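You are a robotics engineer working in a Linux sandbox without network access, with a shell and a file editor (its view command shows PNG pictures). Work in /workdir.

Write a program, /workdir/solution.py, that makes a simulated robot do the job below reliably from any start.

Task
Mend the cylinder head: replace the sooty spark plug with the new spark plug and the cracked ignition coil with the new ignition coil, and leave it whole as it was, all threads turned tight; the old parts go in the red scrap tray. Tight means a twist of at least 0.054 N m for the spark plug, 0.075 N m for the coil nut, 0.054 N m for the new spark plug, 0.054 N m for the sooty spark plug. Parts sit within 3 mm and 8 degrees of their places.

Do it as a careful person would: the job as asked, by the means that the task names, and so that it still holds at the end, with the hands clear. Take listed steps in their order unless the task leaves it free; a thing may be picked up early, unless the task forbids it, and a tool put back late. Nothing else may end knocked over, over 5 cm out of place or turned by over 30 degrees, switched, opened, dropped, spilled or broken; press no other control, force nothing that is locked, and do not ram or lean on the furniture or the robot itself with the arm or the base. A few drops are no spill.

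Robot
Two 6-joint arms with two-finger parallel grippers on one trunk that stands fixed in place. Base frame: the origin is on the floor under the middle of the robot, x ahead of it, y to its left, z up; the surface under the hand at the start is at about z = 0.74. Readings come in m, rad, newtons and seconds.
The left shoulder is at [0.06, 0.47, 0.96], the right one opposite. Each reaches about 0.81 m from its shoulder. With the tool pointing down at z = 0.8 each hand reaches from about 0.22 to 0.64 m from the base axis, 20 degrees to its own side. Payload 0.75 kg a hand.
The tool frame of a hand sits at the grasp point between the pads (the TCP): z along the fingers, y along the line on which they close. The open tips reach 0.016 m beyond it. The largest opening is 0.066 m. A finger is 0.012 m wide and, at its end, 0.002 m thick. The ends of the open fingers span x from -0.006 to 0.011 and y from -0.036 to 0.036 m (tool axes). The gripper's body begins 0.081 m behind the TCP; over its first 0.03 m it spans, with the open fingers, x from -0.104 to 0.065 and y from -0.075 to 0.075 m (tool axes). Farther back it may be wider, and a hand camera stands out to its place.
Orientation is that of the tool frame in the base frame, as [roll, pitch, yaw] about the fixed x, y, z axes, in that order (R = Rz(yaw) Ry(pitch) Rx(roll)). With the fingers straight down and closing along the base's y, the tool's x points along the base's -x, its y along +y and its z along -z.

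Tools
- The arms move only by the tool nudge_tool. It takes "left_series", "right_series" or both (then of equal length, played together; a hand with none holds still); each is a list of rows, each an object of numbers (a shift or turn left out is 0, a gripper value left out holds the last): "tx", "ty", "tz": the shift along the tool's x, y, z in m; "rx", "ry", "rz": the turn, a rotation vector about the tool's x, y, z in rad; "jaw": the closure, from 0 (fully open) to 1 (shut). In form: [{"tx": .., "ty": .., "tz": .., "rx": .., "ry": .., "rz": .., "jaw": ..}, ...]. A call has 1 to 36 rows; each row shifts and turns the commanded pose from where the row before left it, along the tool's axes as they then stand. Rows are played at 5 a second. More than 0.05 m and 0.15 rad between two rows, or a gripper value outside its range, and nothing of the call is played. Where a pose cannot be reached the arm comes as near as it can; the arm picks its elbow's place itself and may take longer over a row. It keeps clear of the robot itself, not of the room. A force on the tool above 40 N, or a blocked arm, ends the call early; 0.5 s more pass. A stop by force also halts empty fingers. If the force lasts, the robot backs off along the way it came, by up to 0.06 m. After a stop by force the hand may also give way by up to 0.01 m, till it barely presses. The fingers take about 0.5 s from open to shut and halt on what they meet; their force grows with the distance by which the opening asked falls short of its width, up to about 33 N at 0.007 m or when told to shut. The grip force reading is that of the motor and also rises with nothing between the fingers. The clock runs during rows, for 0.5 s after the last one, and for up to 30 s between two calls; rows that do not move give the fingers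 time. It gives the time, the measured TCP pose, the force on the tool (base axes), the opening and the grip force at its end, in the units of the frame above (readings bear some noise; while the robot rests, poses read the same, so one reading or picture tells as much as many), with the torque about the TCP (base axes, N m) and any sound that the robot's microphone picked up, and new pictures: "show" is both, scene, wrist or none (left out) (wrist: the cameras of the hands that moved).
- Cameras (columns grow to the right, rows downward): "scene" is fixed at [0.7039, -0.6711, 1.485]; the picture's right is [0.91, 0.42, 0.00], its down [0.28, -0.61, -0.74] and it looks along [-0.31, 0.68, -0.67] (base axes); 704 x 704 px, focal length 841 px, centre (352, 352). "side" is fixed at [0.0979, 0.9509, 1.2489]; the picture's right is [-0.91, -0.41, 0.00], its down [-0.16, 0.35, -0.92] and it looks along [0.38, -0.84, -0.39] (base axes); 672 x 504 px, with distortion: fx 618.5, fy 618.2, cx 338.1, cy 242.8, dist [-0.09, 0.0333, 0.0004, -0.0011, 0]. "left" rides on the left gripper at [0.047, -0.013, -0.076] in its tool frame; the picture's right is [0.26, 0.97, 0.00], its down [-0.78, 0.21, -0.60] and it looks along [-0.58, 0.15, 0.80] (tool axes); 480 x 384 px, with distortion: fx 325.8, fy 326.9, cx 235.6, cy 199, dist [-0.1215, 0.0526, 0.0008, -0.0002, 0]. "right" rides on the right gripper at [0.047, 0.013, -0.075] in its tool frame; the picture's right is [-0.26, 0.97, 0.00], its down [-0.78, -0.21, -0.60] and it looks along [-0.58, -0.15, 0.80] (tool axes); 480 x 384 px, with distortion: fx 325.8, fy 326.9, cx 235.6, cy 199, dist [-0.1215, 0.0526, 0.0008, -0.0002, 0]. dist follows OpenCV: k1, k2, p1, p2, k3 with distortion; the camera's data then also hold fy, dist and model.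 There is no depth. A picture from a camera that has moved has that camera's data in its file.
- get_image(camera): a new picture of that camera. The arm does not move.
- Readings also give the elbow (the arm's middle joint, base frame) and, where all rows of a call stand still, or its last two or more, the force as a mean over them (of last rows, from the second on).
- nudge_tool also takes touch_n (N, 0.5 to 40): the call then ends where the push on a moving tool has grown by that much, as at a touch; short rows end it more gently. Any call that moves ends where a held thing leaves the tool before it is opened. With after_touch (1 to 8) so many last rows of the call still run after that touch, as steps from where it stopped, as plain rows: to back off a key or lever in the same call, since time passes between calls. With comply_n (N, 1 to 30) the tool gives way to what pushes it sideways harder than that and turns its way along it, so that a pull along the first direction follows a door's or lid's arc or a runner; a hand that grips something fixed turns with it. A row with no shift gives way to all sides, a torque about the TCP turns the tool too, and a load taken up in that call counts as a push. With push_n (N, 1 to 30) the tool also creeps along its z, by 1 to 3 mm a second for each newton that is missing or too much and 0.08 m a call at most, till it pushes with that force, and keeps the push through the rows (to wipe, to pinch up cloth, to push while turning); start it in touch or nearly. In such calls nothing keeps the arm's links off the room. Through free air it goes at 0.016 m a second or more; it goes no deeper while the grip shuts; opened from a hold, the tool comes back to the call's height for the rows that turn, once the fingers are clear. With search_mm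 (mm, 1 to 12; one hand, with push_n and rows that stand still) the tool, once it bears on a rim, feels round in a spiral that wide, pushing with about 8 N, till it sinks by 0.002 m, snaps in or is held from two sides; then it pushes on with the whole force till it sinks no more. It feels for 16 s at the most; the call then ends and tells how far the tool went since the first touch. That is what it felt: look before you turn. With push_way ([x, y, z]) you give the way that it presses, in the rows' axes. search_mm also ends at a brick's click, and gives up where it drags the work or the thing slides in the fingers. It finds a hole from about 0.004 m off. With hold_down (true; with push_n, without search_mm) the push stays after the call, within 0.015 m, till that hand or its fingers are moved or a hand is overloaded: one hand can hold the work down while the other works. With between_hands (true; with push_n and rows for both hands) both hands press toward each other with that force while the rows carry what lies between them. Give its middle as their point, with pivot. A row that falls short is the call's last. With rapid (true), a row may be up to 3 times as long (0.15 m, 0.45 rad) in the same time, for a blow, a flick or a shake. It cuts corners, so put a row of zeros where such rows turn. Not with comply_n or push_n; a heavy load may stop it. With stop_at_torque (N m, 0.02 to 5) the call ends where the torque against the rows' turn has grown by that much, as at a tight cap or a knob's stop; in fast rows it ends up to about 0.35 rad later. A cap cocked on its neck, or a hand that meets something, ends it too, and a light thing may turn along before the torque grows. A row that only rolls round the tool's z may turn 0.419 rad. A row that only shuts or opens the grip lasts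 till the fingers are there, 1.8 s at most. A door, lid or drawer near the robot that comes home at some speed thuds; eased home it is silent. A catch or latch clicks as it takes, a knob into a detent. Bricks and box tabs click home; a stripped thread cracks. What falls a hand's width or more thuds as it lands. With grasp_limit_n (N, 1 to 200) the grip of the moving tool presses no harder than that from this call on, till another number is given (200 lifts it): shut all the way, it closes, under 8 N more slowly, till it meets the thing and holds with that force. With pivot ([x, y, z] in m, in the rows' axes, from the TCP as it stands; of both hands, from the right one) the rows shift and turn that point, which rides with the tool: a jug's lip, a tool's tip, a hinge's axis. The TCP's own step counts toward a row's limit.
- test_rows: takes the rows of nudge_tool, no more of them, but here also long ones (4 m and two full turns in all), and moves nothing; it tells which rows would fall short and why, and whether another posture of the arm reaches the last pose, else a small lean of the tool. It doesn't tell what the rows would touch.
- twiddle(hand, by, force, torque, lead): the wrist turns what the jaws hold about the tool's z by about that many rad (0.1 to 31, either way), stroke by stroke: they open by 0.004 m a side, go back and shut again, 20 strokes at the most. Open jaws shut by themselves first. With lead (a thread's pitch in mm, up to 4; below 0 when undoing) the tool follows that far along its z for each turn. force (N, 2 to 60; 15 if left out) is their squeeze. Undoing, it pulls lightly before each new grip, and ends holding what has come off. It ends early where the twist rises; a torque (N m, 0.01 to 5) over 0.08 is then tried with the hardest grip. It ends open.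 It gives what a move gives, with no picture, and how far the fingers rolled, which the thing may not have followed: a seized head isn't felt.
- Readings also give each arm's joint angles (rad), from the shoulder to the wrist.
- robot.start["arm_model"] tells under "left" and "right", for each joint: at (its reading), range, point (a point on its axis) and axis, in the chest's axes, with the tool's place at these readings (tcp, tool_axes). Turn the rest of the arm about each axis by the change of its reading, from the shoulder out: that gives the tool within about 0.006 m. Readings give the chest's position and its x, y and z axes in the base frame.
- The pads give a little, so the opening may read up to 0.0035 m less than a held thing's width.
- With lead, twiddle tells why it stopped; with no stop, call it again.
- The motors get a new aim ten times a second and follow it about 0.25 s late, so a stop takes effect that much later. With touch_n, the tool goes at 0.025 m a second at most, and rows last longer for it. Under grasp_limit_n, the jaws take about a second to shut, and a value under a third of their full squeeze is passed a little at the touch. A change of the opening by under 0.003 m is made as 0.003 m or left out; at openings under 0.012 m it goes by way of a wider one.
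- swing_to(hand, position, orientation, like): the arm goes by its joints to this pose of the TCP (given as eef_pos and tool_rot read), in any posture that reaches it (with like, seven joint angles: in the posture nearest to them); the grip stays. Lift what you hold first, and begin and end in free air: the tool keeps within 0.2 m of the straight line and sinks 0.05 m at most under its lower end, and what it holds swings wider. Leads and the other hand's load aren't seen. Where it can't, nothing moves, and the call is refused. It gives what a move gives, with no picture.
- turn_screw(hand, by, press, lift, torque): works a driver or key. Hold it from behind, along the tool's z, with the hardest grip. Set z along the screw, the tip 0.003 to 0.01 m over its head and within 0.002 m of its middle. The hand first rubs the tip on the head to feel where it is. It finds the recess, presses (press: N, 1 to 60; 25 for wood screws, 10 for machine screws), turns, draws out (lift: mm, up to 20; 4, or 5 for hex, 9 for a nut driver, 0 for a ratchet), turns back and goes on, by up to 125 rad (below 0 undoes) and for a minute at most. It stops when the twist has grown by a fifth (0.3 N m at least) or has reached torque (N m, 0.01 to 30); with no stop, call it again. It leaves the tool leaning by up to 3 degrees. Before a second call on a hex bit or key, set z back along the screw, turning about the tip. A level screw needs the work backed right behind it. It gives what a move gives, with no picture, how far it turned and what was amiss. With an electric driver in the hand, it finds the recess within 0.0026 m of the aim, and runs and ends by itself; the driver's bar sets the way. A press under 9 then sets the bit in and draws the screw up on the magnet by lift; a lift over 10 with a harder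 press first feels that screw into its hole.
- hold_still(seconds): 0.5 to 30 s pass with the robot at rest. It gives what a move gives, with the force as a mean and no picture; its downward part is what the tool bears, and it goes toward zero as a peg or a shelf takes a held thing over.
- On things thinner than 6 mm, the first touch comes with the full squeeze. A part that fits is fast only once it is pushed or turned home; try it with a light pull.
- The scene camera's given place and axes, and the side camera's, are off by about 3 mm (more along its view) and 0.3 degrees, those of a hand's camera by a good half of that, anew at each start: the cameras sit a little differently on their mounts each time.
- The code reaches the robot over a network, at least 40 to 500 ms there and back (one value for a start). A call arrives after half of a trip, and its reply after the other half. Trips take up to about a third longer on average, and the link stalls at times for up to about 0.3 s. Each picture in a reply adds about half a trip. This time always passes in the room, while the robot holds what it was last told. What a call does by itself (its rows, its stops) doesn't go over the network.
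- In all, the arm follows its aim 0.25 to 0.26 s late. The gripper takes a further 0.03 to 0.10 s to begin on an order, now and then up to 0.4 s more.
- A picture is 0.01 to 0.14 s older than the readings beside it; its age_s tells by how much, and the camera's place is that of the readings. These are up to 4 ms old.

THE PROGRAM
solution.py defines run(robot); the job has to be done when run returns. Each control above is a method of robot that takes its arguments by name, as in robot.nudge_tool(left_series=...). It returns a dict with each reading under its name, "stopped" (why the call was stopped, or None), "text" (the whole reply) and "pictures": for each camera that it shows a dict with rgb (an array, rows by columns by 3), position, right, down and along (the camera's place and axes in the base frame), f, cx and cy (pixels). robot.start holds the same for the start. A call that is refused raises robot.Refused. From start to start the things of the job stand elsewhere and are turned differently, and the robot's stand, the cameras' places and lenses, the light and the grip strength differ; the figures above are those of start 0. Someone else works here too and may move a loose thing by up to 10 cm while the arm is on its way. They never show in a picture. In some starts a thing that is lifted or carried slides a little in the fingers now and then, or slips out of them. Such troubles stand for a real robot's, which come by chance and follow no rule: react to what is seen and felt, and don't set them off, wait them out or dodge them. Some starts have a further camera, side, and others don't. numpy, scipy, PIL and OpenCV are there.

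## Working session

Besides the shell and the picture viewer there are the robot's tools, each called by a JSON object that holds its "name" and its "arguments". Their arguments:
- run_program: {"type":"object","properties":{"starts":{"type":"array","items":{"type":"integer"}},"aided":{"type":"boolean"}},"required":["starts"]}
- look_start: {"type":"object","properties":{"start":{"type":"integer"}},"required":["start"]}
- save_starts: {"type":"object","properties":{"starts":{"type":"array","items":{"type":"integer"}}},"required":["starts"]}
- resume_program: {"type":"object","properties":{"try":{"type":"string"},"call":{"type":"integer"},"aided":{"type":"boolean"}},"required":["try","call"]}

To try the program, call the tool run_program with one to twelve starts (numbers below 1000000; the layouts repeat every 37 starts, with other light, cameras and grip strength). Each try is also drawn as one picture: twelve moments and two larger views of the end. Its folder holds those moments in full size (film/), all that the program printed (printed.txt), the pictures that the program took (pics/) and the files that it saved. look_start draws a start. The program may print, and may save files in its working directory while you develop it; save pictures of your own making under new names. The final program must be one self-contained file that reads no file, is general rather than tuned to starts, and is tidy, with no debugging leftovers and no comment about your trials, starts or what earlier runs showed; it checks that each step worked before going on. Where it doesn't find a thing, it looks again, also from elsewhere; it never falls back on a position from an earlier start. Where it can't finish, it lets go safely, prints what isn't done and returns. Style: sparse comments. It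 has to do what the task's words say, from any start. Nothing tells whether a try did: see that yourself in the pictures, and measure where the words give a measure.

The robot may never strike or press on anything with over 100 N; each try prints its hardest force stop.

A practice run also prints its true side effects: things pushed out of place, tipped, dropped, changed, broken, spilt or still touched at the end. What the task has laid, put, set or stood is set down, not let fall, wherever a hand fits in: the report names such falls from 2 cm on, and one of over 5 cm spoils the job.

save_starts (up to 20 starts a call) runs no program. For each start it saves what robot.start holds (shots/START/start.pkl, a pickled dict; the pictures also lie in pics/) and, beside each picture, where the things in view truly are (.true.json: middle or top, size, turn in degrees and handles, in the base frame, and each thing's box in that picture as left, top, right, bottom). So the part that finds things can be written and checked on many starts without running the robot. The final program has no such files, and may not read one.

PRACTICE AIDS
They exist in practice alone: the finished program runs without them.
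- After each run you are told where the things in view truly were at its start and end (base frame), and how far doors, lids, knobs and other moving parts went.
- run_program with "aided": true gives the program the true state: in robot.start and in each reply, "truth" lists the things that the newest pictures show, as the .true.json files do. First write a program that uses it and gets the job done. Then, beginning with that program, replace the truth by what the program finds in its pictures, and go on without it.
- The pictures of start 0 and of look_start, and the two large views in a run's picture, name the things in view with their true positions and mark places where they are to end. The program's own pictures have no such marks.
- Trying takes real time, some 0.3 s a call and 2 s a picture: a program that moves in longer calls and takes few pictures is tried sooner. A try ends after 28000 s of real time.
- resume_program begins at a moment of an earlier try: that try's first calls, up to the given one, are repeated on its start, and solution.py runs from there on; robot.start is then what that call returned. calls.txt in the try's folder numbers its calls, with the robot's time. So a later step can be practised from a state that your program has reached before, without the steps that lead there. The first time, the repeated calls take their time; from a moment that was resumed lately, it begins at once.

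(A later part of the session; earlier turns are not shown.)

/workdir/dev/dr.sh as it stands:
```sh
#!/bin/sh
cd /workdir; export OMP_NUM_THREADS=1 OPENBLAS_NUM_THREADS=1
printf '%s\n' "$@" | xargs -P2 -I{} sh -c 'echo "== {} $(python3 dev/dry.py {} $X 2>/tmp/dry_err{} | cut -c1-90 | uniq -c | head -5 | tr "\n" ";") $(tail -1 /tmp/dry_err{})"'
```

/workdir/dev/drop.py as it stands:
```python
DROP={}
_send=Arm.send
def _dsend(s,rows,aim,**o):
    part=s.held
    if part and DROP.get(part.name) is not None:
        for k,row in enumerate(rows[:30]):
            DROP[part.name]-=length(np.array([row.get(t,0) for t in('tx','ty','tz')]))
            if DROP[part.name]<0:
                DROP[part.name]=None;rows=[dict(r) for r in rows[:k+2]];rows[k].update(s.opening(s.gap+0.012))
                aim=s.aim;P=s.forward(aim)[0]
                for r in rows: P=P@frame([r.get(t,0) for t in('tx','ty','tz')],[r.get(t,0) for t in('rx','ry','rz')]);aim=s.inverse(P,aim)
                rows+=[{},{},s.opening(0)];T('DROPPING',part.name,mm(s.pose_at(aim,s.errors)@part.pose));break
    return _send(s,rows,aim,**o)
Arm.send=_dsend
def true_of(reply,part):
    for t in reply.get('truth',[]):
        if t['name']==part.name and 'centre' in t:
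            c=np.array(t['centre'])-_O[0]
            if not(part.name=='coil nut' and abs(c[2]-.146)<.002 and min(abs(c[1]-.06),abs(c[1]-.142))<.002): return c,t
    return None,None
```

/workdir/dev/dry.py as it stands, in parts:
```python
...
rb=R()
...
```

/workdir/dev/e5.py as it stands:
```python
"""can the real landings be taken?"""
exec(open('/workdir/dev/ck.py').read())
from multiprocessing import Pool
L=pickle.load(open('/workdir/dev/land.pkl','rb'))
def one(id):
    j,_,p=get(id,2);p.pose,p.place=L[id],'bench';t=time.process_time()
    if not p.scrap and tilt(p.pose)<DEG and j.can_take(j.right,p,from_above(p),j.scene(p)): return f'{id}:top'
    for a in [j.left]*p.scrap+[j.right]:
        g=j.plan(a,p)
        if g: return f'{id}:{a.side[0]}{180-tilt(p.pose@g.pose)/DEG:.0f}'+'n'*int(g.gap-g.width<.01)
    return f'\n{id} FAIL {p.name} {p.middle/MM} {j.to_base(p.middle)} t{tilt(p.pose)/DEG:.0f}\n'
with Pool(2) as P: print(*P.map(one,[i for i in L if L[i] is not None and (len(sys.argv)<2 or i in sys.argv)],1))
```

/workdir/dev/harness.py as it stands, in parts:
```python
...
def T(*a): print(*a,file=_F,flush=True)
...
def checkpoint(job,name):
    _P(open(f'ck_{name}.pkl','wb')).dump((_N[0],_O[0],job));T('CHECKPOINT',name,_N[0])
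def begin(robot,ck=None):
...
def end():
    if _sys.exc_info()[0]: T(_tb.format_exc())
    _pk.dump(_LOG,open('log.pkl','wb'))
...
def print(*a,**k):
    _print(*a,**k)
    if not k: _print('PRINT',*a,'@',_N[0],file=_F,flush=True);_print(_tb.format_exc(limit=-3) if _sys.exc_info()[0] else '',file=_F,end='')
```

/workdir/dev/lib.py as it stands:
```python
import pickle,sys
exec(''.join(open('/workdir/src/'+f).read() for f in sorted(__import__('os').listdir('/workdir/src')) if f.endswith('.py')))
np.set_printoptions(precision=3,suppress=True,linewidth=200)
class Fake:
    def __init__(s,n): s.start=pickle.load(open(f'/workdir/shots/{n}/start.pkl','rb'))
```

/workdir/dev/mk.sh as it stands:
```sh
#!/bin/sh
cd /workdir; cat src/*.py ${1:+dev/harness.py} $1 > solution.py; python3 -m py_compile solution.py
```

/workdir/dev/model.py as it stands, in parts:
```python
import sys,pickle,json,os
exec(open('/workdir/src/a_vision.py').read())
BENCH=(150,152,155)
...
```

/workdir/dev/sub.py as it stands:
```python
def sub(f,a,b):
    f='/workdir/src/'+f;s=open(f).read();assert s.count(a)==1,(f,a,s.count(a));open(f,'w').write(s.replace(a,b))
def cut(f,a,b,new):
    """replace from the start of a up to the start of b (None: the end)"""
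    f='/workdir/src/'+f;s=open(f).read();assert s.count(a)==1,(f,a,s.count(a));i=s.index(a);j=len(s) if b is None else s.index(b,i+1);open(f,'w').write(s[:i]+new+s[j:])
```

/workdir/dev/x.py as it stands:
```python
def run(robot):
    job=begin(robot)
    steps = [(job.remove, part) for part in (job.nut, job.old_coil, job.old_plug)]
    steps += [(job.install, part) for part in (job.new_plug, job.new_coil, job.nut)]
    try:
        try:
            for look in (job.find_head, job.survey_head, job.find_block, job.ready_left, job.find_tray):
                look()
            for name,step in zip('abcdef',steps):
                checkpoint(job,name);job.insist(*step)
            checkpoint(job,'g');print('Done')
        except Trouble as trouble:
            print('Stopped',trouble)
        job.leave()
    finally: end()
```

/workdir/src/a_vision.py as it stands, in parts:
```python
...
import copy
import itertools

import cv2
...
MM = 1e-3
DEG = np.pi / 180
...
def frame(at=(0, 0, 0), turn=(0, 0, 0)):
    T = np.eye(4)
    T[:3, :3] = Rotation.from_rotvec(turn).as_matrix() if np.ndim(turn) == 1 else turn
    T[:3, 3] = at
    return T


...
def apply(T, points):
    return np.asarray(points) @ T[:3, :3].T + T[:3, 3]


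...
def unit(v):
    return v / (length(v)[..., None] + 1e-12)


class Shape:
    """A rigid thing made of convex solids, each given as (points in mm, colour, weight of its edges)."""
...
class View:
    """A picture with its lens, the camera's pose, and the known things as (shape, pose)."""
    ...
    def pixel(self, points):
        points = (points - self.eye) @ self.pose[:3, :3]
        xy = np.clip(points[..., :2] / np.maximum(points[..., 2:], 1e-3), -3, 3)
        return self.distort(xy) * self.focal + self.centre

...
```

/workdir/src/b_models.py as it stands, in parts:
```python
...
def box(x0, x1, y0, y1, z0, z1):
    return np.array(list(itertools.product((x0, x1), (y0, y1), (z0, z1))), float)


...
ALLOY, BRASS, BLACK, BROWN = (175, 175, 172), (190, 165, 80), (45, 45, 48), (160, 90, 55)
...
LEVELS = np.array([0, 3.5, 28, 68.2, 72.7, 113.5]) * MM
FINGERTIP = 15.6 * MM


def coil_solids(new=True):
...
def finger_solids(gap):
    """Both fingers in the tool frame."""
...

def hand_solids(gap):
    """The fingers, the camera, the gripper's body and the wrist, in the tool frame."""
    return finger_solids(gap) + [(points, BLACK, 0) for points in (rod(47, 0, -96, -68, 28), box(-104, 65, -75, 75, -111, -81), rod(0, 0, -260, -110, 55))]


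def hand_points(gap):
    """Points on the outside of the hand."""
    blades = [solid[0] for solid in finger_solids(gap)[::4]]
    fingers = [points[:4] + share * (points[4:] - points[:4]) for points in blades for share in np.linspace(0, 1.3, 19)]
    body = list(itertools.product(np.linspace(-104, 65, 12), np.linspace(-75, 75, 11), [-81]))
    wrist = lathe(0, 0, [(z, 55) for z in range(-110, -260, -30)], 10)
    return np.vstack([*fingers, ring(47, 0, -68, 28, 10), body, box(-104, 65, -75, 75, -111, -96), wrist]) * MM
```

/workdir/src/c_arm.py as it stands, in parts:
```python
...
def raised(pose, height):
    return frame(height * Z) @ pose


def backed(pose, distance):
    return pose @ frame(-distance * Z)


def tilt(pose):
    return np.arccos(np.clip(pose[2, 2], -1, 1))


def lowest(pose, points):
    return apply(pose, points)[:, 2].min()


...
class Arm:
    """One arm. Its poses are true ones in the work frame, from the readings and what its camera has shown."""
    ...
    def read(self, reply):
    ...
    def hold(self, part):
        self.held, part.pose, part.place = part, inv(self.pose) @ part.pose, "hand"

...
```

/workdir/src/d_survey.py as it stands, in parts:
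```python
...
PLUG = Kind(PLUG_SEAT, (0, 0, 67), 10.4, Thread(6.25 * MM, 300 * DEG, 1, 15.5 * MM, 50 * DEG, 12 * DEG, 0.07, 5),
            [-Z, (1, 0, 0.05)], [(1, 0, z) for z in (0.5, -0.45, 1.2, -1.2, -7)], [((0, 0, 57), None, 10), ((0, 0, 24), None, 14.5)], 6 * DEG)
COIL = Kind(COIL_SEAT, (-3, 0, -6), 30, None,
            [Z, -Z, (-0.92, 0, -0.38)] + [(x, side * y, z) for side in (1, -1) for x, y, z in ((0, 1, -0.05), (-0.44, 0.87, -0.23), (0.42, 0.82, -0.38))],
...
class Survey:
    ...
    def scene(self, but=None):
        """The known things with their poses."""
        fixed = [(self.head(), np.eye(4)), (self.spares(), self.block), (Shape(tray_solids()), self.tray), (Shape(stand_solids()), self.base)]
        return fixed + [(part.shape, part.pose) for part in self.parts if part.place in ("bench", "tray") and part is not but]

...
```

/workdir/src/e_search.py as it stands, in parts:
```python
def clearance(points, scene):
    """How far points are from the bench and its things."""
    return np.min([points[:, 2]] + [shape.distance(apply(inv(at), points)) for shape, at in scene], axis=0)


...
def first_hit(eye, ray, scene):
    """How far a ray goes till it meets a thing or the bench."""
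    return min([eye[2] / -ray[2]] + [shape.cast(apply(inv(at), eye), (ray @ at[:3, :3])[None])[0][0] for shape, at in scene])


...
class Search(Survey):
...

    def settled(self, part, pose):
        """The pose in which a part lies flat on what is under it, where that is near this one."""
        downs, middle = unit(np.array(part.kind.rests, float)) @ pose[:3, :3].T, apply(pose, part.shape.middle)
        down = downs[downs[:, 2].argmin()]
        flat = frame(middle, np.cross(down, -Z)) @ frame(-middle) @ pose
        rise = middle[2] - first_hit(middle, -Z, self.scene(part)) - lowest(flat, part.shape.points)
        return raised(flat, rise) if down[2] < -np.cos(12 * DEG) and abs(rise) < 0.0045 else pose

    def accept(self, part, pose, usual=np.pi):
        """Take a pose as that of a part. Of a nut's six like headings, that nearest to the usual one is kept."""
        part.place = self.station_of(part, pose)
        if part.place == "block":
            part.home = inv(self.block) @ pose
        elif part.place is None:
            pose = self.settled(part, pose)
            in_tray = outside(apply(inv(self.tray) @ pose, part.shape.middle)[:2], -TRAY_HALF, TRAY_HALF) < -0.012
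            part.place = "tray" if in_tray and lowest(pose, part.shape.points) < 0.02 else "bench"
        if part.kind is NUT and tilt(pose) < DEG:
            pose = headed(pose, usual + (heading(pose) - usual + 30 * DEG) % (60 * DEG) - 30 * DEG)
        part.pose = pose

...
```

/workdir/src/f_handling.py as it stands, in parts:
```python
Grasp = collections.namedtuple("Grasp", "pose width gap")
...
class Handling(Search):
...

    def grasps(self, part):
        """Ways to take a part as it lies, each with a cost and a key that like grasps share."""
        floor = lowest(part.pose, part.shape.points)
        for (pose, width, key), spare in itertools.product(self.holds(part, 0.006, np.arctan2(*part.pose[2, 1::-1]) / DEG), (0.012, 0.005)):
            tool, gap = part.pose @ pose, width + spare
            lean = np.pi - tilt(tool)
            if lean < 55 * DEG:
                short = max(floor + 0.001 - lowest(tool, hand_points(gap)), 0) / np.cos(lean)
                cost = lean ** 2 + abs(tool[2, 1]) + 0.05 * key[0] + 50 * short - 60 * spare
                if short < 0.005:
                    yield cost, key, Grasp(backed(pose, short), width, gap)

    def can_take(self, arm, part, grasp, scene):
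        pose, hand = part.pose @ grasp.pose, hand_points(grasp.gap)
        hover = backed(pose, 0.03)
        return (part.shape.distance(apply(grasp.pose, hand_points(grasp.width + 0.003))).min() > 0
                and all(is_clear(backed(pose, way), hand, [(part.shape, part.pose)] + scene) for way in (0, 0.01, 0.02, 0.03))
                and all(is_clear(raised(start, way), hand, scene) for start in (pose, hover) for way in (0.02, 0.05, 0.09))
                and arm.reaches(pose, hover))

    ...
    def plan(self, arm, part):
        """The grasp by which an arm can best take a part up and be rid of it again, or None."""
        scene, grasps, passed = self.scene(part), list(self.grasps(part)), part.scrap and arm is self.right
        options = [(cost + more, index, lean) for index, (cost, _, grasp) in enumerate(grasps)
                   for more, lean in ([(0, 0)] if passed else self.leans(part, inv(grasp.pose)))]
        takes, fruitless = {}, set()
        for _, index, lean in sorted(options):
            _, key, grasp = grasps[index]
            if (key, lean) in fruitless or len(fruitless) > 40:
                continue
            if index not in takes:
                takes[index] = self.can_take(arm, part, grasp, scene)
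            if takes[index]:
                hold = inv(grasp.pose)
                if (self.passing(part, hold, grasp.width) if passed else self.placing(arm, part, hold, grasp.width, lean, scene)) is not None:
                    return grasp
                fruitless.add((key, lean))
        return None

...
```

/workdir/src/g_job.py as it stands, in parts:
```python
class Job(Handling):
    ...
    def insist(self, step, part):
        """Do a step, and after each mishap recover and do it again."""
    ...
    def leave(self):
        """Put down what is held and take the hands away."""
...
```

View /workdir/dev/m.png

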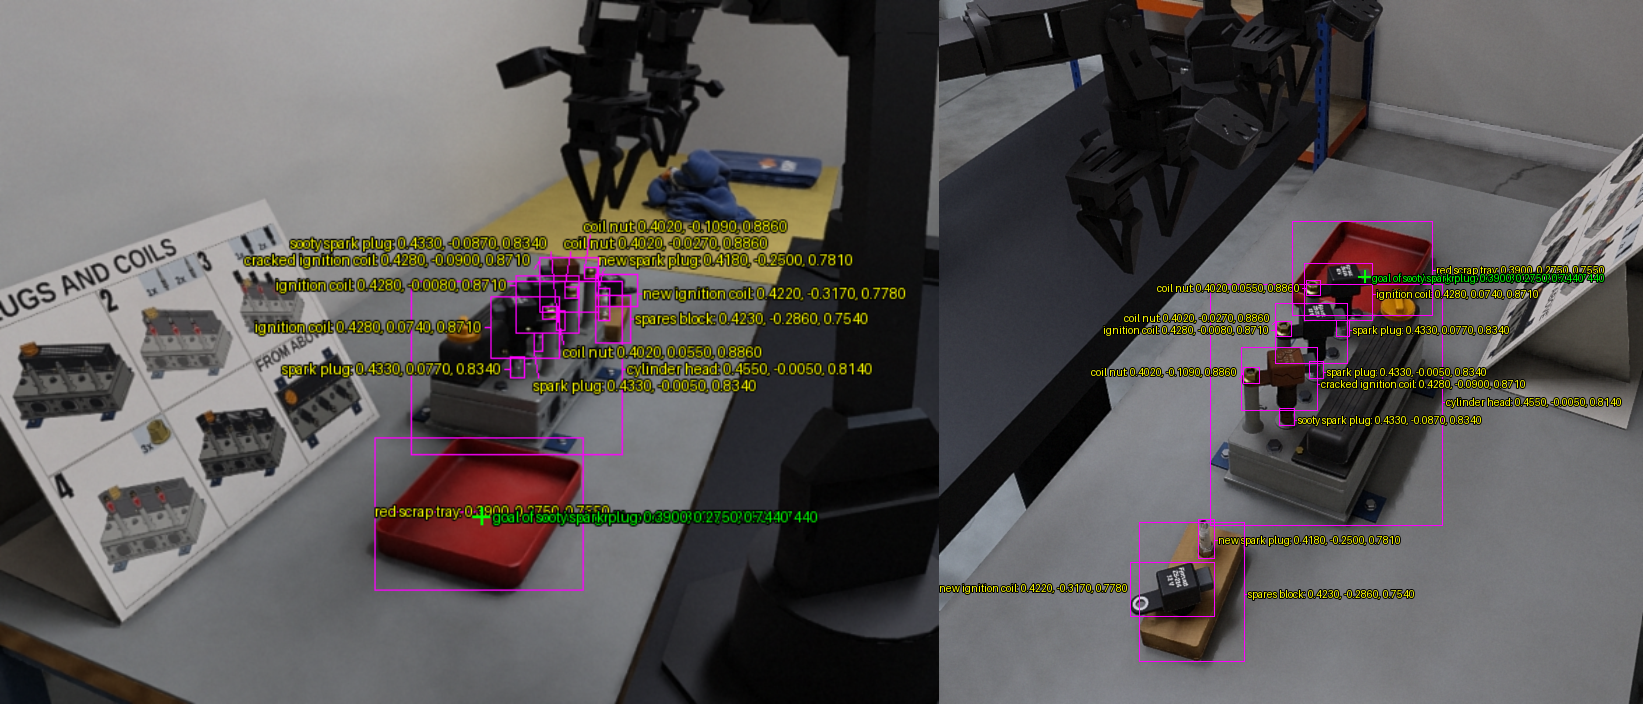

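```bash
cd /workdir; cat > /tmp/t.py <<'EOF'
exec(open('/workdir/dev/lib.py').read())
B=[box(-104,65,-75,75,-111,-81)] if len(sys.argv)<2 else eval(sys.argv[1])
ims=[]
for n,cam,side in ((0,'scene','right'),(0,'side','left'),(5,'scene','right'),(9,'scene','right'),(2,'side','left'),(3,'side','left'),(4,'side','left'),(12,'scene','left')):
    f=Fake(n)
    if cam not in f.start['pictures'] or len(ims)==6: continue
    p=f.start['pictures'][cam];a=Arm(f,side);v=View(p,frame(p['position'],np.transpose([p[k] for k in('right','down','along')])),[])
    c=v.pixel(apply(a.reading,[-.01,0,-.07]));k=2.0;M=np.array([[k,0,270-k*c[0]],[0,k,240-k*c[1]]])
    im=(255*(cv2.warpAffine(p['rgb'][...,::-1],M,(540,480),flags=cv2.INTER_CUBIC)/255)**.45).astype(np.uint8).copy()
    S=Shape([(b,BLACK,1) for b in B]+finger_solids(.066)[::4])
    for e in S.ends:
        u=v.pixel(apply(a.reading,S.points[e]))@M[:,:2].T+M[:,2];cv2.line(im,*[tuple(x.round().astype(int)) for x in u],(0,255,0),1,cv2.LINE_AA)
    ims.append(im)
while len(ims)<6: ims.append(0*ims[0])
cv2.imwrite('/workdir/dev/m.png',np.vstack([np.hstack(ims[:3]),np.hstack(ims[3:])]))
EOF
python3 /tmp/t.py "[box(-38,38,-75,75,-100,-81),box(-104,-50,-25,25,-135,-95)]"
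```

```text
(no output)
```

View /workdir/dev/m.png

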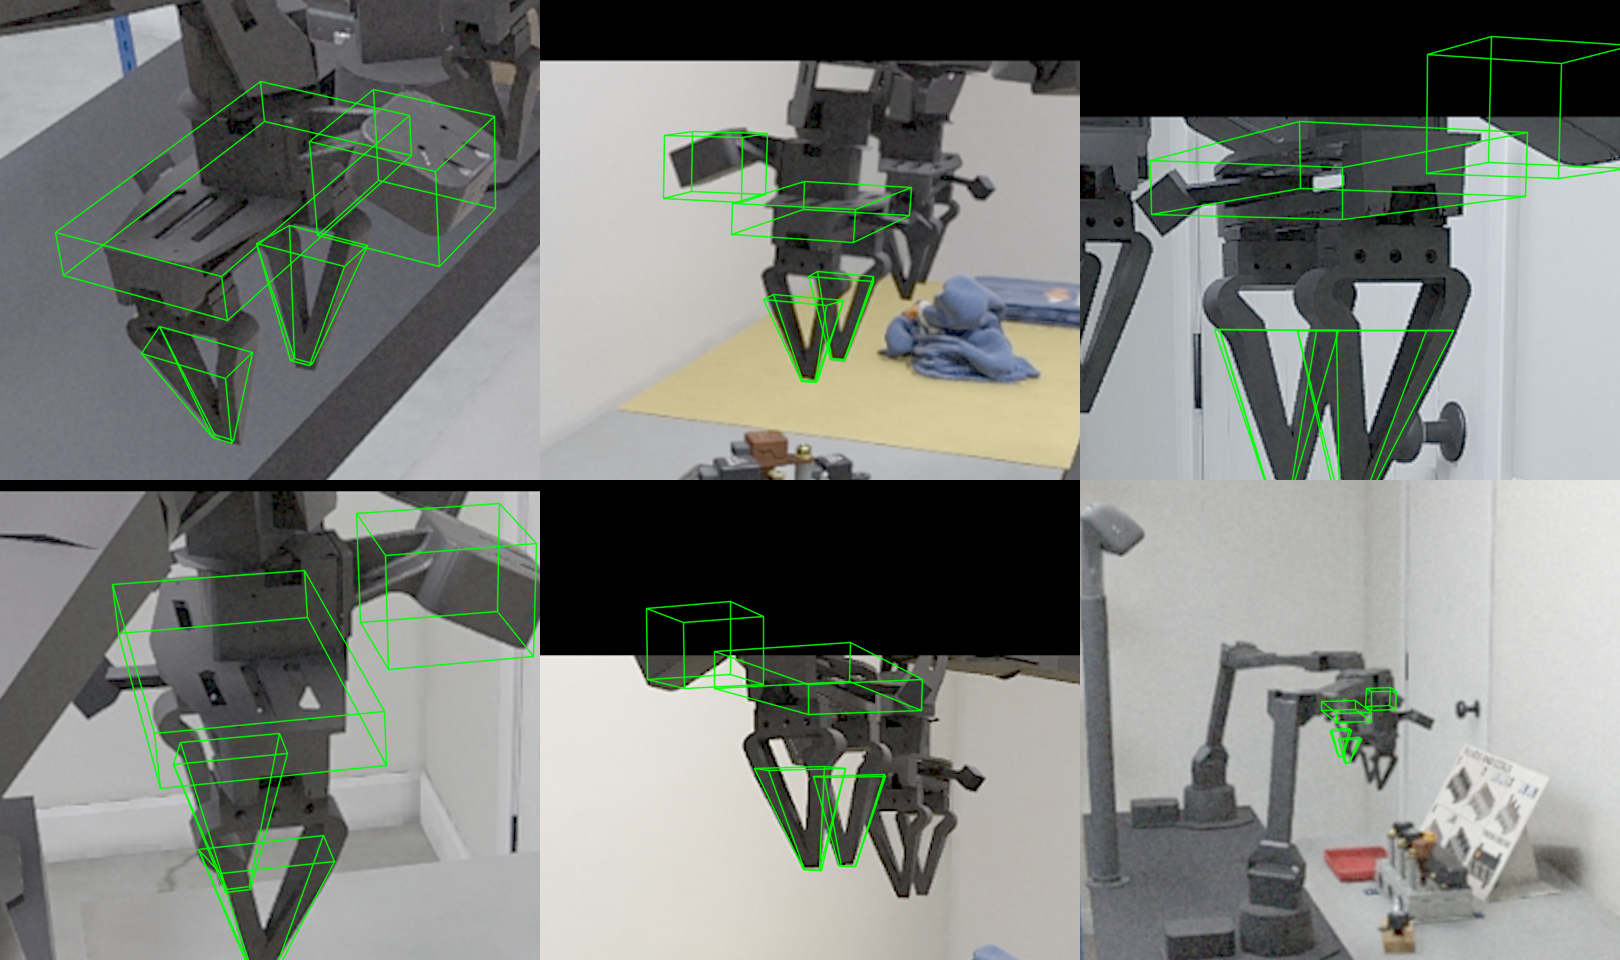

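```bash
cd /workdir; cat > /tmp/ed.py <<'EOF'
exec(open('/workdir/dev/sub.py').read())
sub('b_models.py','FINGERTIP = 15.6 * MM\n','''FINGERTIP = 15.6 * MM
HAND_BOXES = [(-29, 29, -75, 75, -105, -81), (-106, -30, -26, 26, -140, -92), (25, 66, -24, 24, -98, -72), (-42, 42, -36, 36, -260, -100)]
''')
cut('b_models.py','def hand_solids(',None,'''def hand_solids(gap):
    """The fingers, their rail, two camera mounts and the wrist, in the tool frame."""
    return finger_solids(gap) + [(box(*sides), BLACK, 0) for sides in HAND_BOXES]


@functools.lru_cache(maxsize=32)
def hand_points(gap):
    """Points all over the hand."""
    blades = [solid[0] for solid in finger_solids(gap)[::4]]
    points = [blade[:4] + share * (blade[4:] - blade[:4]) for blade in blades for share in np.linspace(0, 1.3, 19)]
    for sides, counts in zip(HAND_BOXES, ((5, 12, 2), (7, 5, 2), (4, 4, 2), (3, 3, 6))):
        points += itertools.product(*[np.linspace(*ends, count) for ends, count in zip(np.reshape(sides, (3, 2)), counts)])
    return np.vstack(points) * MM
''')
sub('a_vision.py','import itertools\n','import functools\nimport itertools\n')
sub('d_survey.py','[((0, 0, 57), None, 10), ((0, 0, 24), None, 14.5)]','\n            [((0, 0, 57), None, 10), ((0, 0, 24), None, 14.5), ((0, 0, 42), None, 10.6), ((0, 0, 7), None, 11.2)]')
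sub('d_survey.py','-1.2, -7)], \n','-1.2, -7)],\n')
cut('f_handling.py','    def grasps(','    def can_take(','''    def grasps(self, part, scene):
        """Ways to take a part as it lies, each with a cost and a key that like grasps share."""
        holds = [hold for hold in self.holds(part, 0.006, np.arctan2(*part.pose[2, 1::-1]) / DEG) if tilt(part.pose @ hold[0]) > 125 * DEG]
        for spare in (0.012, 0.005):
            tips = [apply(part.pose @ pose, hand_points(width + spare)[hand_points(width + spare)[:, 2] > 0.015]) for pose, width, _ in holds]
            for (pose, width, key), room in zip(holds, clearance(np.vstack(tips), scene).reshape(len(holds), -1).min(1)):
                tool = part.pose @ pose
                short = max(0.001 - room, 0) / -tool[2, 2]
                if short < 0.005:
                    cost = (np.pi - tilt(tool)) ** 2 + abs(tool[2, 1]) + 0.05 * key[0] + 50 * short - 60 * spare
                    yield cost, key, Grasp(backed(pose, short), width, width + spare)

''')
sub('f_handling.py','''        scene, grasps, passed = self.scene(part), list(self.grasps(part)), part.scrap and arm is self.right
''','''        scene, passed = self.scene(part), part.scrap and arm is self.right
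        grasps = list(self.grasps(part, scene))
''')
cut('e_search.py','    def settled(','    def accept(','''    def settled(self, part, pose):
        """The pose in which a part lies flat on what is under it, where that is near this one."""
        if part.kind is PLUG and tilt(pose) > 12 * DEG:
            pose = pose @ frame(turn=np.arctan2(*-pose[2, 1::-1]) * Z)
        downs, middle = unit(np.array(part.kind.rests, float)) @ pose[:3, :3].T, apply(pose, part.shape.middle)
        down = downs[downs[:, 2].argmin()]
        flat = frame(middle, np.cross(down, -Z)) @ frame(-middle) @ pose
        rise = middle[2] - first_hit(middle, -Z, self.scene(part)) - lowest(flat, part.shape.points)
        return raised(flat, rise) if down[2] < -np.cos(14 * DEG) and abs(rise) < 0.0045 else pose

''')
s=open('/workdir/dev/e5.py').read()
s=s.replace("p.pose,p.place=L[id],'bench';","p.place='bench';p.pose=j.settled(p,L[id]);")
open('/workdir/dev/e5.py','w').write(s)
EOF
python3 /tmp/ed.py; export OMP_NUM_THREADS=1 OPENBLAS_NUM_THREADS=1; time python3 dev/e5.py
```

```text
300a0:top 301f0:top 302a0:r0 303f0:top 304a0:r0 305a0:r10 306a0:r10 307a0:top 308f0:top 309a0:r10 310a0:top 311f0:top 300b1:l7 301b0:l30 302b0:r25 303b0:l17 304b0:r8 306b0:r3 307b0:l17 308b0:r3 309b2:l40 310b1:r25 311b0:l10 300e0:r7 303e0:r27 304e0:r7 306e0:r17 307e0:r17 308e0:r27 311e0:r17 301d0:r3 304d0:r23 305d0:r23 306d0:r14 307d0:r3 308d0:r36n 309d0:r33 311d0:r15 300c0:r27 301c0:l17 302c0:r7n 303c0:l17 
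304c1 FAIL sooty spark plug [20.085 65.916 85.287] [0.402 0.031 0.825] t88
 305c0:l17 306c1:r13 307c0:r8 308c0:l30 309c0:l3 310c0:l23 
311c0 FAIL sooty spark plug [-66.969  40.689   7.316] [ 0.316 -0.1    0.748] t93

real	2m9.353s
user	4m5.105s
sys	0m2.188s
```

```bash
cd /workdir; cat dev/drop.py > dev/xr.py; cat >> dev/xr.py <<'EOF'
def run(robot):
    job=begin(robot);rb=job.right.robot
    rng=np.random.default_rng(int(rb.start['pictures']['scene']['rgb'].sum()))
    steps=[(job.remove,p) for p in(job.nut,job.old_coil,job.old_plug)]+[(job.install,p) for p in(job.new_plug,job.new_coil,job.nut)]
    try:
        for look in (job.find_head, job.survey_head, job.find_block, job.ready_left, job.find_tray): look()
        for name,(step,part) in zip('abcdef',steps):
            DROP[part.name]=None if name in 'af' and rng.random()<.5 else rng.uniform(.04,.2)+.03*part.scrap
            checkpoint(job,name);T('STEP',name,DROP[part.name])
            try: job.insist(step,part)
            except Trouble as e:
                print('FAILED',name,e)
                if job.right.held or job.left.held or part.place=='head' and name<'d': break
        else: print('Done')
        job.leave()
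    finally: end()
EOF
sh dev/mk.sh dev/x.py; sh dev/dr.sh 5 8; sh dev/mk.sh dev/xr.py
```

```text
== 5       1 Done;      1 time 502.9999999999881; 
== 8       1 Done;      1 time 508.79999999998796; 
```

{"name": "run_program", "arguments": {"starts": [400,401,402,403,404,405,406,407], "aided": true}}

```text
start 400: the program ran to its end; ended at 702 s after 238 calls; force stops 0; side effects: none; picture: runs/019_start400/film.png
truly, at the start (base frame, m): cylinder head middle [0.455, -0.005, 0.814], turned -90.0 degrees; spark plug middle [0.433, 0.077, 0.834], turned -90.0 degrees; ignition coil middle [0.428, 0.074, 0.871], turned -90.0 degrees; coil nut middle [0.402, 0.055, 0.886], turned -90.0 degrees; spark plug middle [0.433, -0.005, 0.834], turned -90.0 degrees; ignition coil middle [0.428, -0.008, 0.871], turned -90.0 degrees; coil nut middle [0.402, -0.027, 0.886], turned -90.0 degrees; new spark plug middle [0.465, -0.247, 0.781], turned -113.0 degrees; new ignition coil middle [0.434, -0.307, 0.778], turned -113.0 degrees; coil nut middle [0.402, -0.109, 0.886], turned -90.0 degrees; sooty spark plug middle [0.433, -0.087, 0.834], turned -90.0 degrees; cracked ignition coil middle [0.428, -0.09, 0.871], turned -90.0 degrees; red scrap tray top [0.39, 0.275, 0.744], turned -90.0 degrees; red scrap tray middle [0.39, 0.275, 0.755], turned -90.0 degrees; spares block middle [0.45, -0.28, 0.754], turned -113.0 degrees; leaflet middle [0.665, 0.21, 0.873], turned -82.0 degrees
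truly, at the end (base frame, m): cylinder head middle [0.455, -0.005, 0.814], turned -90.0 degrees; spark plug middle [0.433, 0.077, 0.834], turned -90.0 degrees; ignition coil middle [0.428, 0.074, 0.871], turned -90.0 degrees; coil nut middle [0.402, 0.055, 0.886], turned -90.0 degrees; spark plug middle [0.433, -0.005, 0.834], turned -90.0 degrees; ignition coil middle [0.428, -0.008, 0.871], turned -90.0 degrees; coil nut middle [0.402, -0.027, 0.886], turned -90.0 degrees; new spark plug middle [0.465, -0.247, 0.781], turned -113.0 degrees; new ignition coil middle [0.434, -0.307, 0.778], turned -113.0 degrees; coil nut middle [0.299, -0.24, 0.745], turned 104.0 degrees; sooty spark plug middle [0.433, -0.087, 0.834], turned -90.0 degrees; cracked ignition coil middle [0.368, 0.303, 0.76], turned -156.0 degrees; red scrap tray top [0.39, 0.275, 0.744], turned -90.0 degrees; red scrap tray middle [0.39, 0.275, 0.755], turned -90.0 degrees; spares block middle [0.45, -0.28, 0.754], turned -113.0 degrees
Mishap: the cracked ignition coil slipped out of the fingers
Mishap: the scrap tray was not found
Mishap: the scrap tray was not found
Mishap: the scrap tray was not found
Mishap: the scrap tray was not found
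Mishap: the scrap tray was not found
Mishap: the scrap tray was not found
FAILED b the cracked ignition coil could not be dealt with
Mishap: the scrap tray was not found

start 401: the program ran to its end; ended at 2945 s after 629 calls; force stops 0; side effects: head coil old was dropped, not set down; picture: runs/019_start401/film.png
truly, at the start (base frame, m): cylinder head middle [0.405, -0.055, 0.814], turned -90.0 degrees; spark plug middle [0.383, 0.027, 0.834], turned -90.0 degrees; ignition coil middle [0.378, 0.024, 0.871], turned -90.0 degrees; coil nut middle [0.352, 0.005, 0.886], turned -90.0 degrees; spark plug middle [0.383, -0.055, 0.834], turned -90.0 degrees; ignition coil middle [0.378, -0.058, 0.871], turned -90.0 degrees; coil nut middle [0.352, -0.077, 0.886], turned -90.0 degrees; new spark plug middle [0.449, -0.273, 0.781], turned -103.0 degrees; new ignition coil middle [0.429, -0.337, 0.778], turned -103.0 degrees; coil nut middle [0.352, -0.159, 0.886], turned -90.0 degrees; sooty spark plug middle [0.383, -0.137, 0.834], turned -90.0 degrees; cracked ignition coil middle [0.378, -0.14, 0.871], turned -90.0 degrees; red scrap tray top [0.34, 0.225, 0.744], turned -90.0 degrees; spares block middle [0.441, -0.308, 0.754], turned -103.0 degrees; red scrap tray middle [0.34, 0.225, 0.755], turned -90.0 degrees
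truly, at the end (base frame, m): cylinder head middle [0.405, -0.055, 0.814], turned -90.0 degrees; spark plug middle [0.383, 0.027, 0.834], turned -90.0 degrees; ignition coil middle [0.378, 0.024, 0.871], turned -90.0 degrees; coil nut middle [0.352, 0.005, 0.886], turned -90.0 degrees; spark plug middle [0.383, -0.055, 0.834], turned -90.0 degrees; ignition coil middle [0.378, -0.058, 0.871], turned -90.0 degrees; coil nut middle [0.352, -0.077, 0.886], turned -90.0 degrees; new spark plug middle [0.383, -0.137, 0.834], turned -61.0 degrees; new ignition coil middle [0.378, -0.14, 0.871], turned -89.0 degrees; coil nut middle [0.352, -0.159, 0.886], turned -3.0 degrees; sooty spark plug middle [0.34, 0.259, 0.751], turned -129.0 degrees; cracked ignition coil middle [0.19, -0.142, 0.773], turned -122.0 degrees; red scrap tray top [0.34, 0.225, 0.744], turned -90.0 degrees; spares block middle [0.437, -0.31, 0.754], turned -102.0 degrees; red scrap tray middle [0.34, 0.225, 0.755], turned -90.0 degrees; leaflet middle [0.656, 0.274, 0.873], turned -94.0 degrees
Mishap: the cracked ignition coil slipped out of the fingers
Mishap: the cracked ignition coil was not found
Mishap: the cracked ignition coil was not found
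Mishap: the cracked ignition coil was not found
Mishap: the cracked ignition coil was not found
Mishap: the cracked ignition coil was not found
Mishap: the cracked ignition coil was not found
FAILED b the cracked ignition coil could not be dealt with
Mishap: the sooty spark plug slipped out of the fingers
Mishap: the new spark plug slipped out of the fingers
Mishap: the new ignition coil slipped out of the fingers
Done

start 402: the program ran to its end; ended at 1397 s after 413 calls; force stops 0; side effects: none; picture: runs/019_start402/film.png
truly, at the start (base frame, m): cylinder head middle [0.405, -0.105, 0.814], turned -90.0 degrees; spark plug middle [0.383, -0.023, 0.834], turned -90.0 degrees; ignition coil middle [0.378, -0.026, 0.871], turned -90.0 degrees; coil nut middle [0.352, -0.045, 0.886], turned -90.0 degrees; spark plug middle [0.383, -0.105, 0.834], turned -90.0 degrees; ignition coil middle [0.378, -0.108, 0.871], turned -90.0 degrees; coil nut middle [0.352, -0.127, 0.886], turned -90.0 degrees; new spark plug middle [0.47, -0.325, 0.781], turned -101.0 degrees; new ignition coil middle [0.453, -0.389, 0.778], turned -101.0 degrees; coil nut middle [0.352, -0.209, 0.886], turned -90.0 degrees; sooty spark plug middle [0.383, -0.187, 0.834], turned -90.0 degrees; cracked ignition coil middle [0.378, -0.19, 0.871], turned -90.0 degrees; red scrap tray top [0.34, 0.175, 0.744], turned -90.0 degrees; red scrap tray middle [0.34, 0.175, 0.755], turned -90.0 degrees; spares block middle [0.463, -0.36, 0.754], turned -101.0 degrees; leaflet middle [0.616, 0.128, 0.873], turned -89.0 degrees
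truly, at the end (base frame, m): cylinder head middle [0.405, -0.105, 0.814], turned -90.0 degrees; spark plug middle [0.383, -0.023, 0.834], turned -90.0 degrees; ignition coil middle [0.378, -0.026, 0.871], turned -90.0 degrees; coil nut middle [0.352, -0.045, 0.886], turned -90.0 degrees; spark plug middle [0.383, -0.105, 0.834], turned -90.0 degrees; ignition coil middle [0.378, -0.108, 0.871], turned -90.0 degrees; coil nut middle [0.352, -0.127, 0.886], turned -90.0 degrees; new spark plug middle [0.383, -0.187, 0.834], turned -44.0 degrees; new ignition coil middle [0.401, -0.295, 0.773], turned -122.0 degrees; coil nut middle [0.352, -0.209, 0.886], turned -62.0 degrees; sooty spark plug middle [0.336, 0.137, 0.751], turned -135.0 degrees; cracked ignition coil middle [0.334, 0.203, 0.758], turned 17.0 degrees; red scrap tray top [0.34, 0.175, 0.744], turned -90.0 degrees; spares block middle [0.461, -0.362, 0.754], turned -100.0 degrees; red scrap tray middle [0.34, 0.175, 0.755], turned -90.0 degrees
Mishap: the cracked ignition coil slipped out of the fingers
Mishap: the sooty spark plug slipped out of the fingers
Mishap: the new spark plug slipped out of the fingers
Mishap: the new ignition coil slipped out of the fingers
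Mishap: the new ignition coil is not where it was
Mishap: the new ignition coil is not where it was
Mishap: the new ignition coil is not where it was
Mishap: the new ignition coil is not where it was
Mishap: the new ignition coil is not where it was
Mishap: the new ignition coil is not where it was
FAILED e the new ignition coil could not be dealt with
Mishap: the coil nut slipped out of the fingers
Done

start 403: the program ran to its end; ended at 1270 s after 425 calls; force stops 0; side effects: none; picture: runs/019_start403/film.png
truly, at the start (base frame, m): cylinder head middle [0.455, -0.005, 0.814], turned -90.0 degrees; spark plug middle [0.433, 0.077, 0.834], turned -90.0 degrees; ignition coil middle [0.428, 0.074, 0.871], turned -90.0 degrees; coil nut middle [0.402, 0.055, 0.886], turned -90.0 degrees; spark plug middle [0.433, -0.005, 0.834], turned -90.0 degrees; ignition coil middle [0.428, -0.008, 0.871], turned -90.0 degrees; coil nut middle [0.402, -0.027, 0.886], turned -90.0 degrees; new spark plug middle [0.395, -0.192, 0.781], turned -117.0 degrees; new ignition coil middle [0.361, -0.249, 0.778], turned -117.0 degrees; coil nut middle [0.402, -0.109, 0.886], turned -90.0 degrees; sooty spark plug middle [0.433, -0.087, 0.834], turned -90.0 degrees; cracked ignition coil middle [0.428, -0.09, 0.871], turned -90.0 degrees; red scrap tray top [0.39, 0.275, 0.744], turned -90.0 degrees; spares block middle [0.379, -0.224, 0.754], turned -117.0 degrees; red scrap tray middle [0.39, 0.275, 0.755], turned -90.0 degrees
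truly, at the end (base frame, m): cylinder head middle [0.455, -0.005, 0.814], turned -90.0 degrees; spark plug middle [0.433, 0.077, 0.834], turned -90.0 degrees; ignition coil middle [0.428, 0.074, 0.871], turned -90.0 degrees; coil nut middle [0.402, 0.055, 0.886], turned -90.0 degrees; spark plug middle [0.433, -0.005, 0.834], turned -90.0 degrees; ignition coil middle [0.428, -0.008, 0.871], turned -90.0 degrees; coil nut middle [0.402, -0.027, 0.886], turned -90.0 degrees; new spark plug middle [0.433, -0.087, 0.834], turned -60.0 degrees; new ignition coil middle [0.428, -0.09, 0.871], turned -90.0 degrees; coil nut middle [0.402, -0.109, 0.886], turned -63.0 degrees; sooty spark plug middle [0.388, 0.239, 0.751], turned 60.0 degrees; cracked ignition coil middle [0.391, 0.313, 0.76], turned -116.0 degrees; red scrap tray middle [0.39, 0.275, 0.755], turned -90.0 degrees; spares block middle [0.378, -0.225, 0.754], turned -116.0 degrees; leaflet middle [0.653, 0.283, 0.873], turned -80.0 degrees
Mishap: the coil nut slipped out of the fingers
Mishap: the cracked ignition coil slipped out of the fingers
Mishap: the sooty spark plug slipped out of the fingers
Mishap: the new spark plug slipped out of the fingers
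Mishap: the new ignition coil slipped out of the fingers
Mishap: the coil nut is not where it was
Done

start 404: the program ran to its end; ended at 1441 s after 819 calls; force stops 3, the hardest at 40 N; side effects: none; picture: runs/019_start404/film.png
truly, at the start (base frame, m): cylinder head middle [0.505, -0.055, 0.814], turned -90.0 degrees; spark plug middle [0.483, 0.027, 0.834], turned -90.0 degrees; ignition coil middle [0.478, 0.024, 0.871], turned -90.0 degrees; coil nut middle [0.452, 0.005, 0.886], turned -90.0 degrees; spark plug middle [0.483, -0.055, 0.834], turned -90.0 degrees; ignition coil middle [0.478, -0.058, 0.871], turned -90.0 degrees; coil nut middle [0.452, -0.077, 0.886], turned -90.0 degrees; new spark plug middle [0.467, -0.273, 0.781], turned -125.0 degrees; new ignition coil middle [0.424, -0.324, 0.778], turned -125.0 degrees; coil nut middle [0.452, -0.159, 0.886], turned -90.0 degrees; cracked ignition coil middle [0.478, -0.14, 0.871], turned -90.0 degrees; red scrap tray top [0.44, 0.225, 0.744], turned -90.0 degrees; spares block middle [0.446, -0.302, 0.754], turned -125.0 degrees; red scrap tray middle [0.44, 0.225, 0.755], turned -90.0 degrees
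truly, at the end (base frame, m): cylinder head middle [0.505, -0.055, 0.814], turned -90.0 degrees; spark plug middle [0.483, 0.027, 0.834], turned -90.0 degrees; ignition coil middle [0.478, 0.024, 0.871], turned -90.0 degrees; coil nut middle [0.452, 0.005, 0.886], turned -90.0 degrees; spark plug middle [0.483, -0.055, 0.834], turned -90.0 degrees; ignition coil middle [0.478, -0.058, 0.871], turned -90.0 degrees; coil nut middle [0.452, -0.077, 0.886], turned -90.0 degrees; new spark plug middle [0.467, -0.273, 0.781], turned -125.0 degrees; new ignition coil middle [0.424, -0.324, 0.778], turned -125.0 degrees; coil nut middle [0.452, -0.159, 0.893], turned -68.0 degrees; sooty spark plug middle [0.483, -0.137, 0.834], turned -90.0 degrees; cracked ignition coil middle [0.478, -0.14, 0.871], turned -90.0 degrees; red scrap tray top [0.44, 0.225, 0.744], turned -90.0 degrees; spares block middle [0.446, -0.302, 0.754], turned -125.0 degrees; red scrap tray middle [0.44, 0.225, 0.755], turned -90.0 degrees
Mishap: the coil nut did not come off its thread
Mishap: the fingers did not get round a part
Mishap: the coil nut did not come off its thread
Mishap: the fingers did not get round a part
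Mishap: the coil nut did not come off its thread
Mishap: the fingers did not get round a part
Mishap: the fingers did not get round a part
FAILED a the coil nut could not be dealt with

start 405: the program ran to its end; ended at 1789 s after 542 calls; force stops 0; side effects: none; picture: runs/019_start405/film.png
truly, at the start (base frame, m): cylinder head middle [0.455, -0.155, 0.814], turned -90.0 degrees; spark plug middle [0.433, -0.073, 0.834], turned -90.0 degrees; ignition coil middle [0.428, -0.076, 0.871], turned -90.0 degrees; coil nut middle [0.402, -0.095, 0.886], turned -90.0 degrees; spark plug middle [0.433, -0.155, 0.834], turned -90.0 degrees; ignition coil middle [0.428, -0.158, 0.871], turned -90.0 degrees; coil nut middle [0.402, -0.177, 0.886], turned -90.0 degrees; new spark plug middle [0.468, -0.419, 0.781], turned -83.0 degrees; new ignition coil middle [0.471, -0.486, 0.778], turned -83.0 degrees; coil nut middle [0.402, -0.259, 0.886], turned -90.0 degrees; sooty spark plug middle [0.433, -0.237, 0.834], turned -90.0 degrees; cracked ignition coil middle [0.428, -0.24, 0.871], turned -90.0 degrees; red scrap tray top [0.39, 0.125, 0.744], turned -90.0 degrees; red scrap tray middle [0.39, 0.125, 0.755], turned -90.0 degrees
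truly, at the end (base frame, m): cylinder head middle [0.455, -0.155, 0.814], turned -90.0 degrees; spark plug middle [0.433, -0.073, 0.834], turned -90.0 degrees; ignition coil middle [0.428, -0.076, 0.871], turned -90.0 degrees; coil nut middle [0.402, -0.095, 0.886], turned -90.0 degrees; spark plug middle [0.433, -0.155, 0.834], turned -90.0 degrees; ignition coil middle [0.428, -0.158, 0.871], turned -90.0 degrees; coil nut middle [0.402, -0.177, 0.886], turned -90.0 degrees; new spark plug middle [0.433, -0.237, 0.834], turned -151.0 degrees; new ignition coil middle [0.428, -0.24, 0.871], turned -89.0 degrees; coil nut middle [0.402, -0.259, 0.886], turned 178.0 degrees; sooty spark plug middle [0.386, 0.088, 0.751], turned 38.0 degrees; cracked ignition coil middle [0.395, 0.158, 0.76], turned -135.0 degrees; red scrap tray top [0.39, 0.125, 0.744], turned -90.0 degrees; spares block middle [0.47, -0.455, 0.754], turned -83.0 degrees; red scrap tray middle [0.39, 0.125, 0.755], turned -90.0 degrees
Mishap: the cracked ignition coil slipped out of the fingers
Mishap: the sooty spark plug slipped out of the fingers
Mishap: the new spark plug slipped out of the fingers
Mishap: the new spark plug slipped out of the fingers
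Mishap: the new ignition coil slipped out of the fingers
Mishap: the coil nut slipped out of the fingers
Mishap: the coil nut slipped out of the fingers
Done

start 406: the program ran to its end; ended at 793 s after 261 calls; force stops 0; side effects: none; picture: runs/019_start406/film.png
truly, at the start (base frame, m): cylinder head middle [0.455, -0.005, 0.814], turned -90.0 degrees; spark plug middle [0.433, 0.077, 0.834], turned -90.0 degrees; ignition coil middle [0.428, 0.074, 0.871], turned -90.0 degrees; coil nut middle [0.402, 0.055, 0.886], turned -90.0 degrees; spark plug middle [0.433, -0.005, 0.834], turned -90.0 degrees; ignition coil middle [0.428, -0.008, 0.871], turned -90.0 degrees; coil nut middle [0.402, -0.027, 0.886], turned -90.0 degrees; new spark plug middle [0.353, -0.206, 0.781], turned -104.0 degrees; new ignition coil middle [0.333, -0.27, 0.778], turned -104.0 degrees; coil nut middle [0.402, -0.109, 0.886], turned -90.0 degrees; sooty spark plug middle [0.433, -0.087, 0.834], turned -90.0 degrees; cracked ignition coil middle [0.428, -0.09, 0.871], turned -90.0 degrees; red scrap tray top [0.39, 0.275, 0.744], turned -90.0 degrees; red scrap tray middle [0.39, 0.275, 0.755], turned -90.0 degrees; spares block middle [0.344, -0.241, 0.754], turned -104.0 degrees; leaflet middle [0.701, 0.163, 0.873], turned -95.0 degrees
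truly, at the end (base frame, m): cylinder head middle [0.455, -0.005, 0.814], turned -90.0 degrees; spark plug middle [0.433, 0.077, 0.834], turned -90.0 degrees; ignition coil middle [0.428, 0.074, 0.871], turned -90.0 degrees; coil nut middle [0.402, 0.055, 0.886], turned -90.0 degrees; spark plug middle [0.433, -0.005, 0.834], turned -90.0 degrees; ignition coil middle [0.428, -0.008, 0.871], turned -90.0 degrees; coil nut middle [0.402, -0.027, 0.886], turned -90.0 degrees; new spark plug middle [0.353, -0.206, 0.781], turned -104.0 degrees; new ignition coil middle [0.333, -0.27, 0.778], turned -104.0 degrees; coil nut middle [0.464, -0.256, 0.745], turned -153.0 degrees; sooty spark plug middle [0.433, -0.087, 0.834], turned -90.0 degrees; cracked ignition coil middle [0.345, 0.227, 0.766], turned -79.0 degrees; red scrap tray top [0.39, 0.275, 0.744], turned -90.0 degrees; red scrap tray middle [0.39, 0.275, 0.755], turned -90.0 degrees; spares block middle [0.344, -0.241, 0.754], turned -104.0 degrees
Mishap: the coil nut slipped out of the fingers
Mishap: the cracked ignition coil slipped out of the fingers
Mishap: the scrap tray was not found
Mishap: the scrap tray was not found
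Mishap: the scrap tray was not found
Mishap: the scrap tray was not found
Mishap: the scrap tray was not found
Mishap: the scrap tray was not found
FAILED b the cracked ignition coil could not be dealt with
Mishap: the scrap tray was not found

start 407: the program ran to its end; ended at 1191 s after 416 calls; force stops 0; side effects: none; picture: runs/019_start407/film.png
truly, at the start (base frame, m): cylinder head middle [0.455, -0.005, 0.814], turned -90.0 degrees; spark plug middle [0.433, 0.077, 0.834], turned -90.0 degrees; ignition coil middle [0.428, 0.074, 0.871], turned -90.0 degrees; coil nut middle [0.402, 0.055, 0.886], turned -90.0 degrees; spark plug middle [0.433, -0.005, 0.834], turned -90.0 degrees; ignition coil middle [0.428, -0.008, 0.871], turned -90.0 degrees; coil nut middle [0.402, -0.027, 0.886], turned -90.0 degrees; new spark plug middle [0.418, -0.25, 0.781], turned -82.0 degrees; new ignition coil middle [0.422, -0.317, 0.778], turned -82.0 degrees; coil nut middle [0.402, -0.109, 0.886], turned -90.0 degrees; sooty spark plug middle [0.433, -0.087, 0.834], turned -90.0 degrees; cracked ignition coil middle [0.428, -0.09, 0.871], turned -90.0 degrees; red scrap tray top [0.39, 0.275, 0.744], turned -90.0 degrees; red scrap tray middle [0.39, 0.275, 0.755], turned -90.0 degrees; spares block middle [0.423, -0.286, 0.754], turned -82.0 degrees
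truly, at the end (base frame, m): cylinder head middle [0.455, -0.005, 0.814], turned -90.0 degrees; spark plug middle [0.433, 0.077, 0.834], turned -90.0 degrees; ignition coil middle [0.428, 0.074, 0.871], turned -90.0 degrees; coil nut middle [0.402, 0.055, 0.886], turned -90.0 degrees; spark plug middle [0.433, -0.005, 0.834], turned -90.0 degrees; ignition coil middle [0.428, -0.008, 0.871], turned -90.0 degrees; coil nut middle [0.402, -0.027, 0.886], turned -90.0 degrees; new spark plug middle [0.433, -0.087, 0.834], turned -80.0 degrees; new ignition coil middle [0.428, -0.09, 0.871], turned -89.0 degrees; coil nut middle [0.402, -0.109, 0.886], turned -1.0 degrees; sooty spark plug middle [0.386, 0.243, 0.751], turned -126.0 degrees; cracked ignition coil middle [0.386, 0.307, 0.76], turned 62.0 degrees; red scrap tray top [0.39, 0.275, 0.744], turned -90.0 degrees; spares block middle [0.422, -0.286, 0.754], turned -82.0 degrees; red scrap tray middle [0.39, 0.275, 0.755], turned -90.0 degrees; leaflet middle [0.696, 0.34, 0.873], turned -92.0 degrees
Mishap: the coil nut slipped out of the fingers
Mishap: the cracked ignition coil slipped out of the fingers
Mishap: the sooty spark plug slipped out of the fingers
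Mishap: the new spark plug slipped out of the fingers
Mishap: the new ignition coil slipped out of the fingers
Mishap: the coil nut slipped out of the fingers
Done
```

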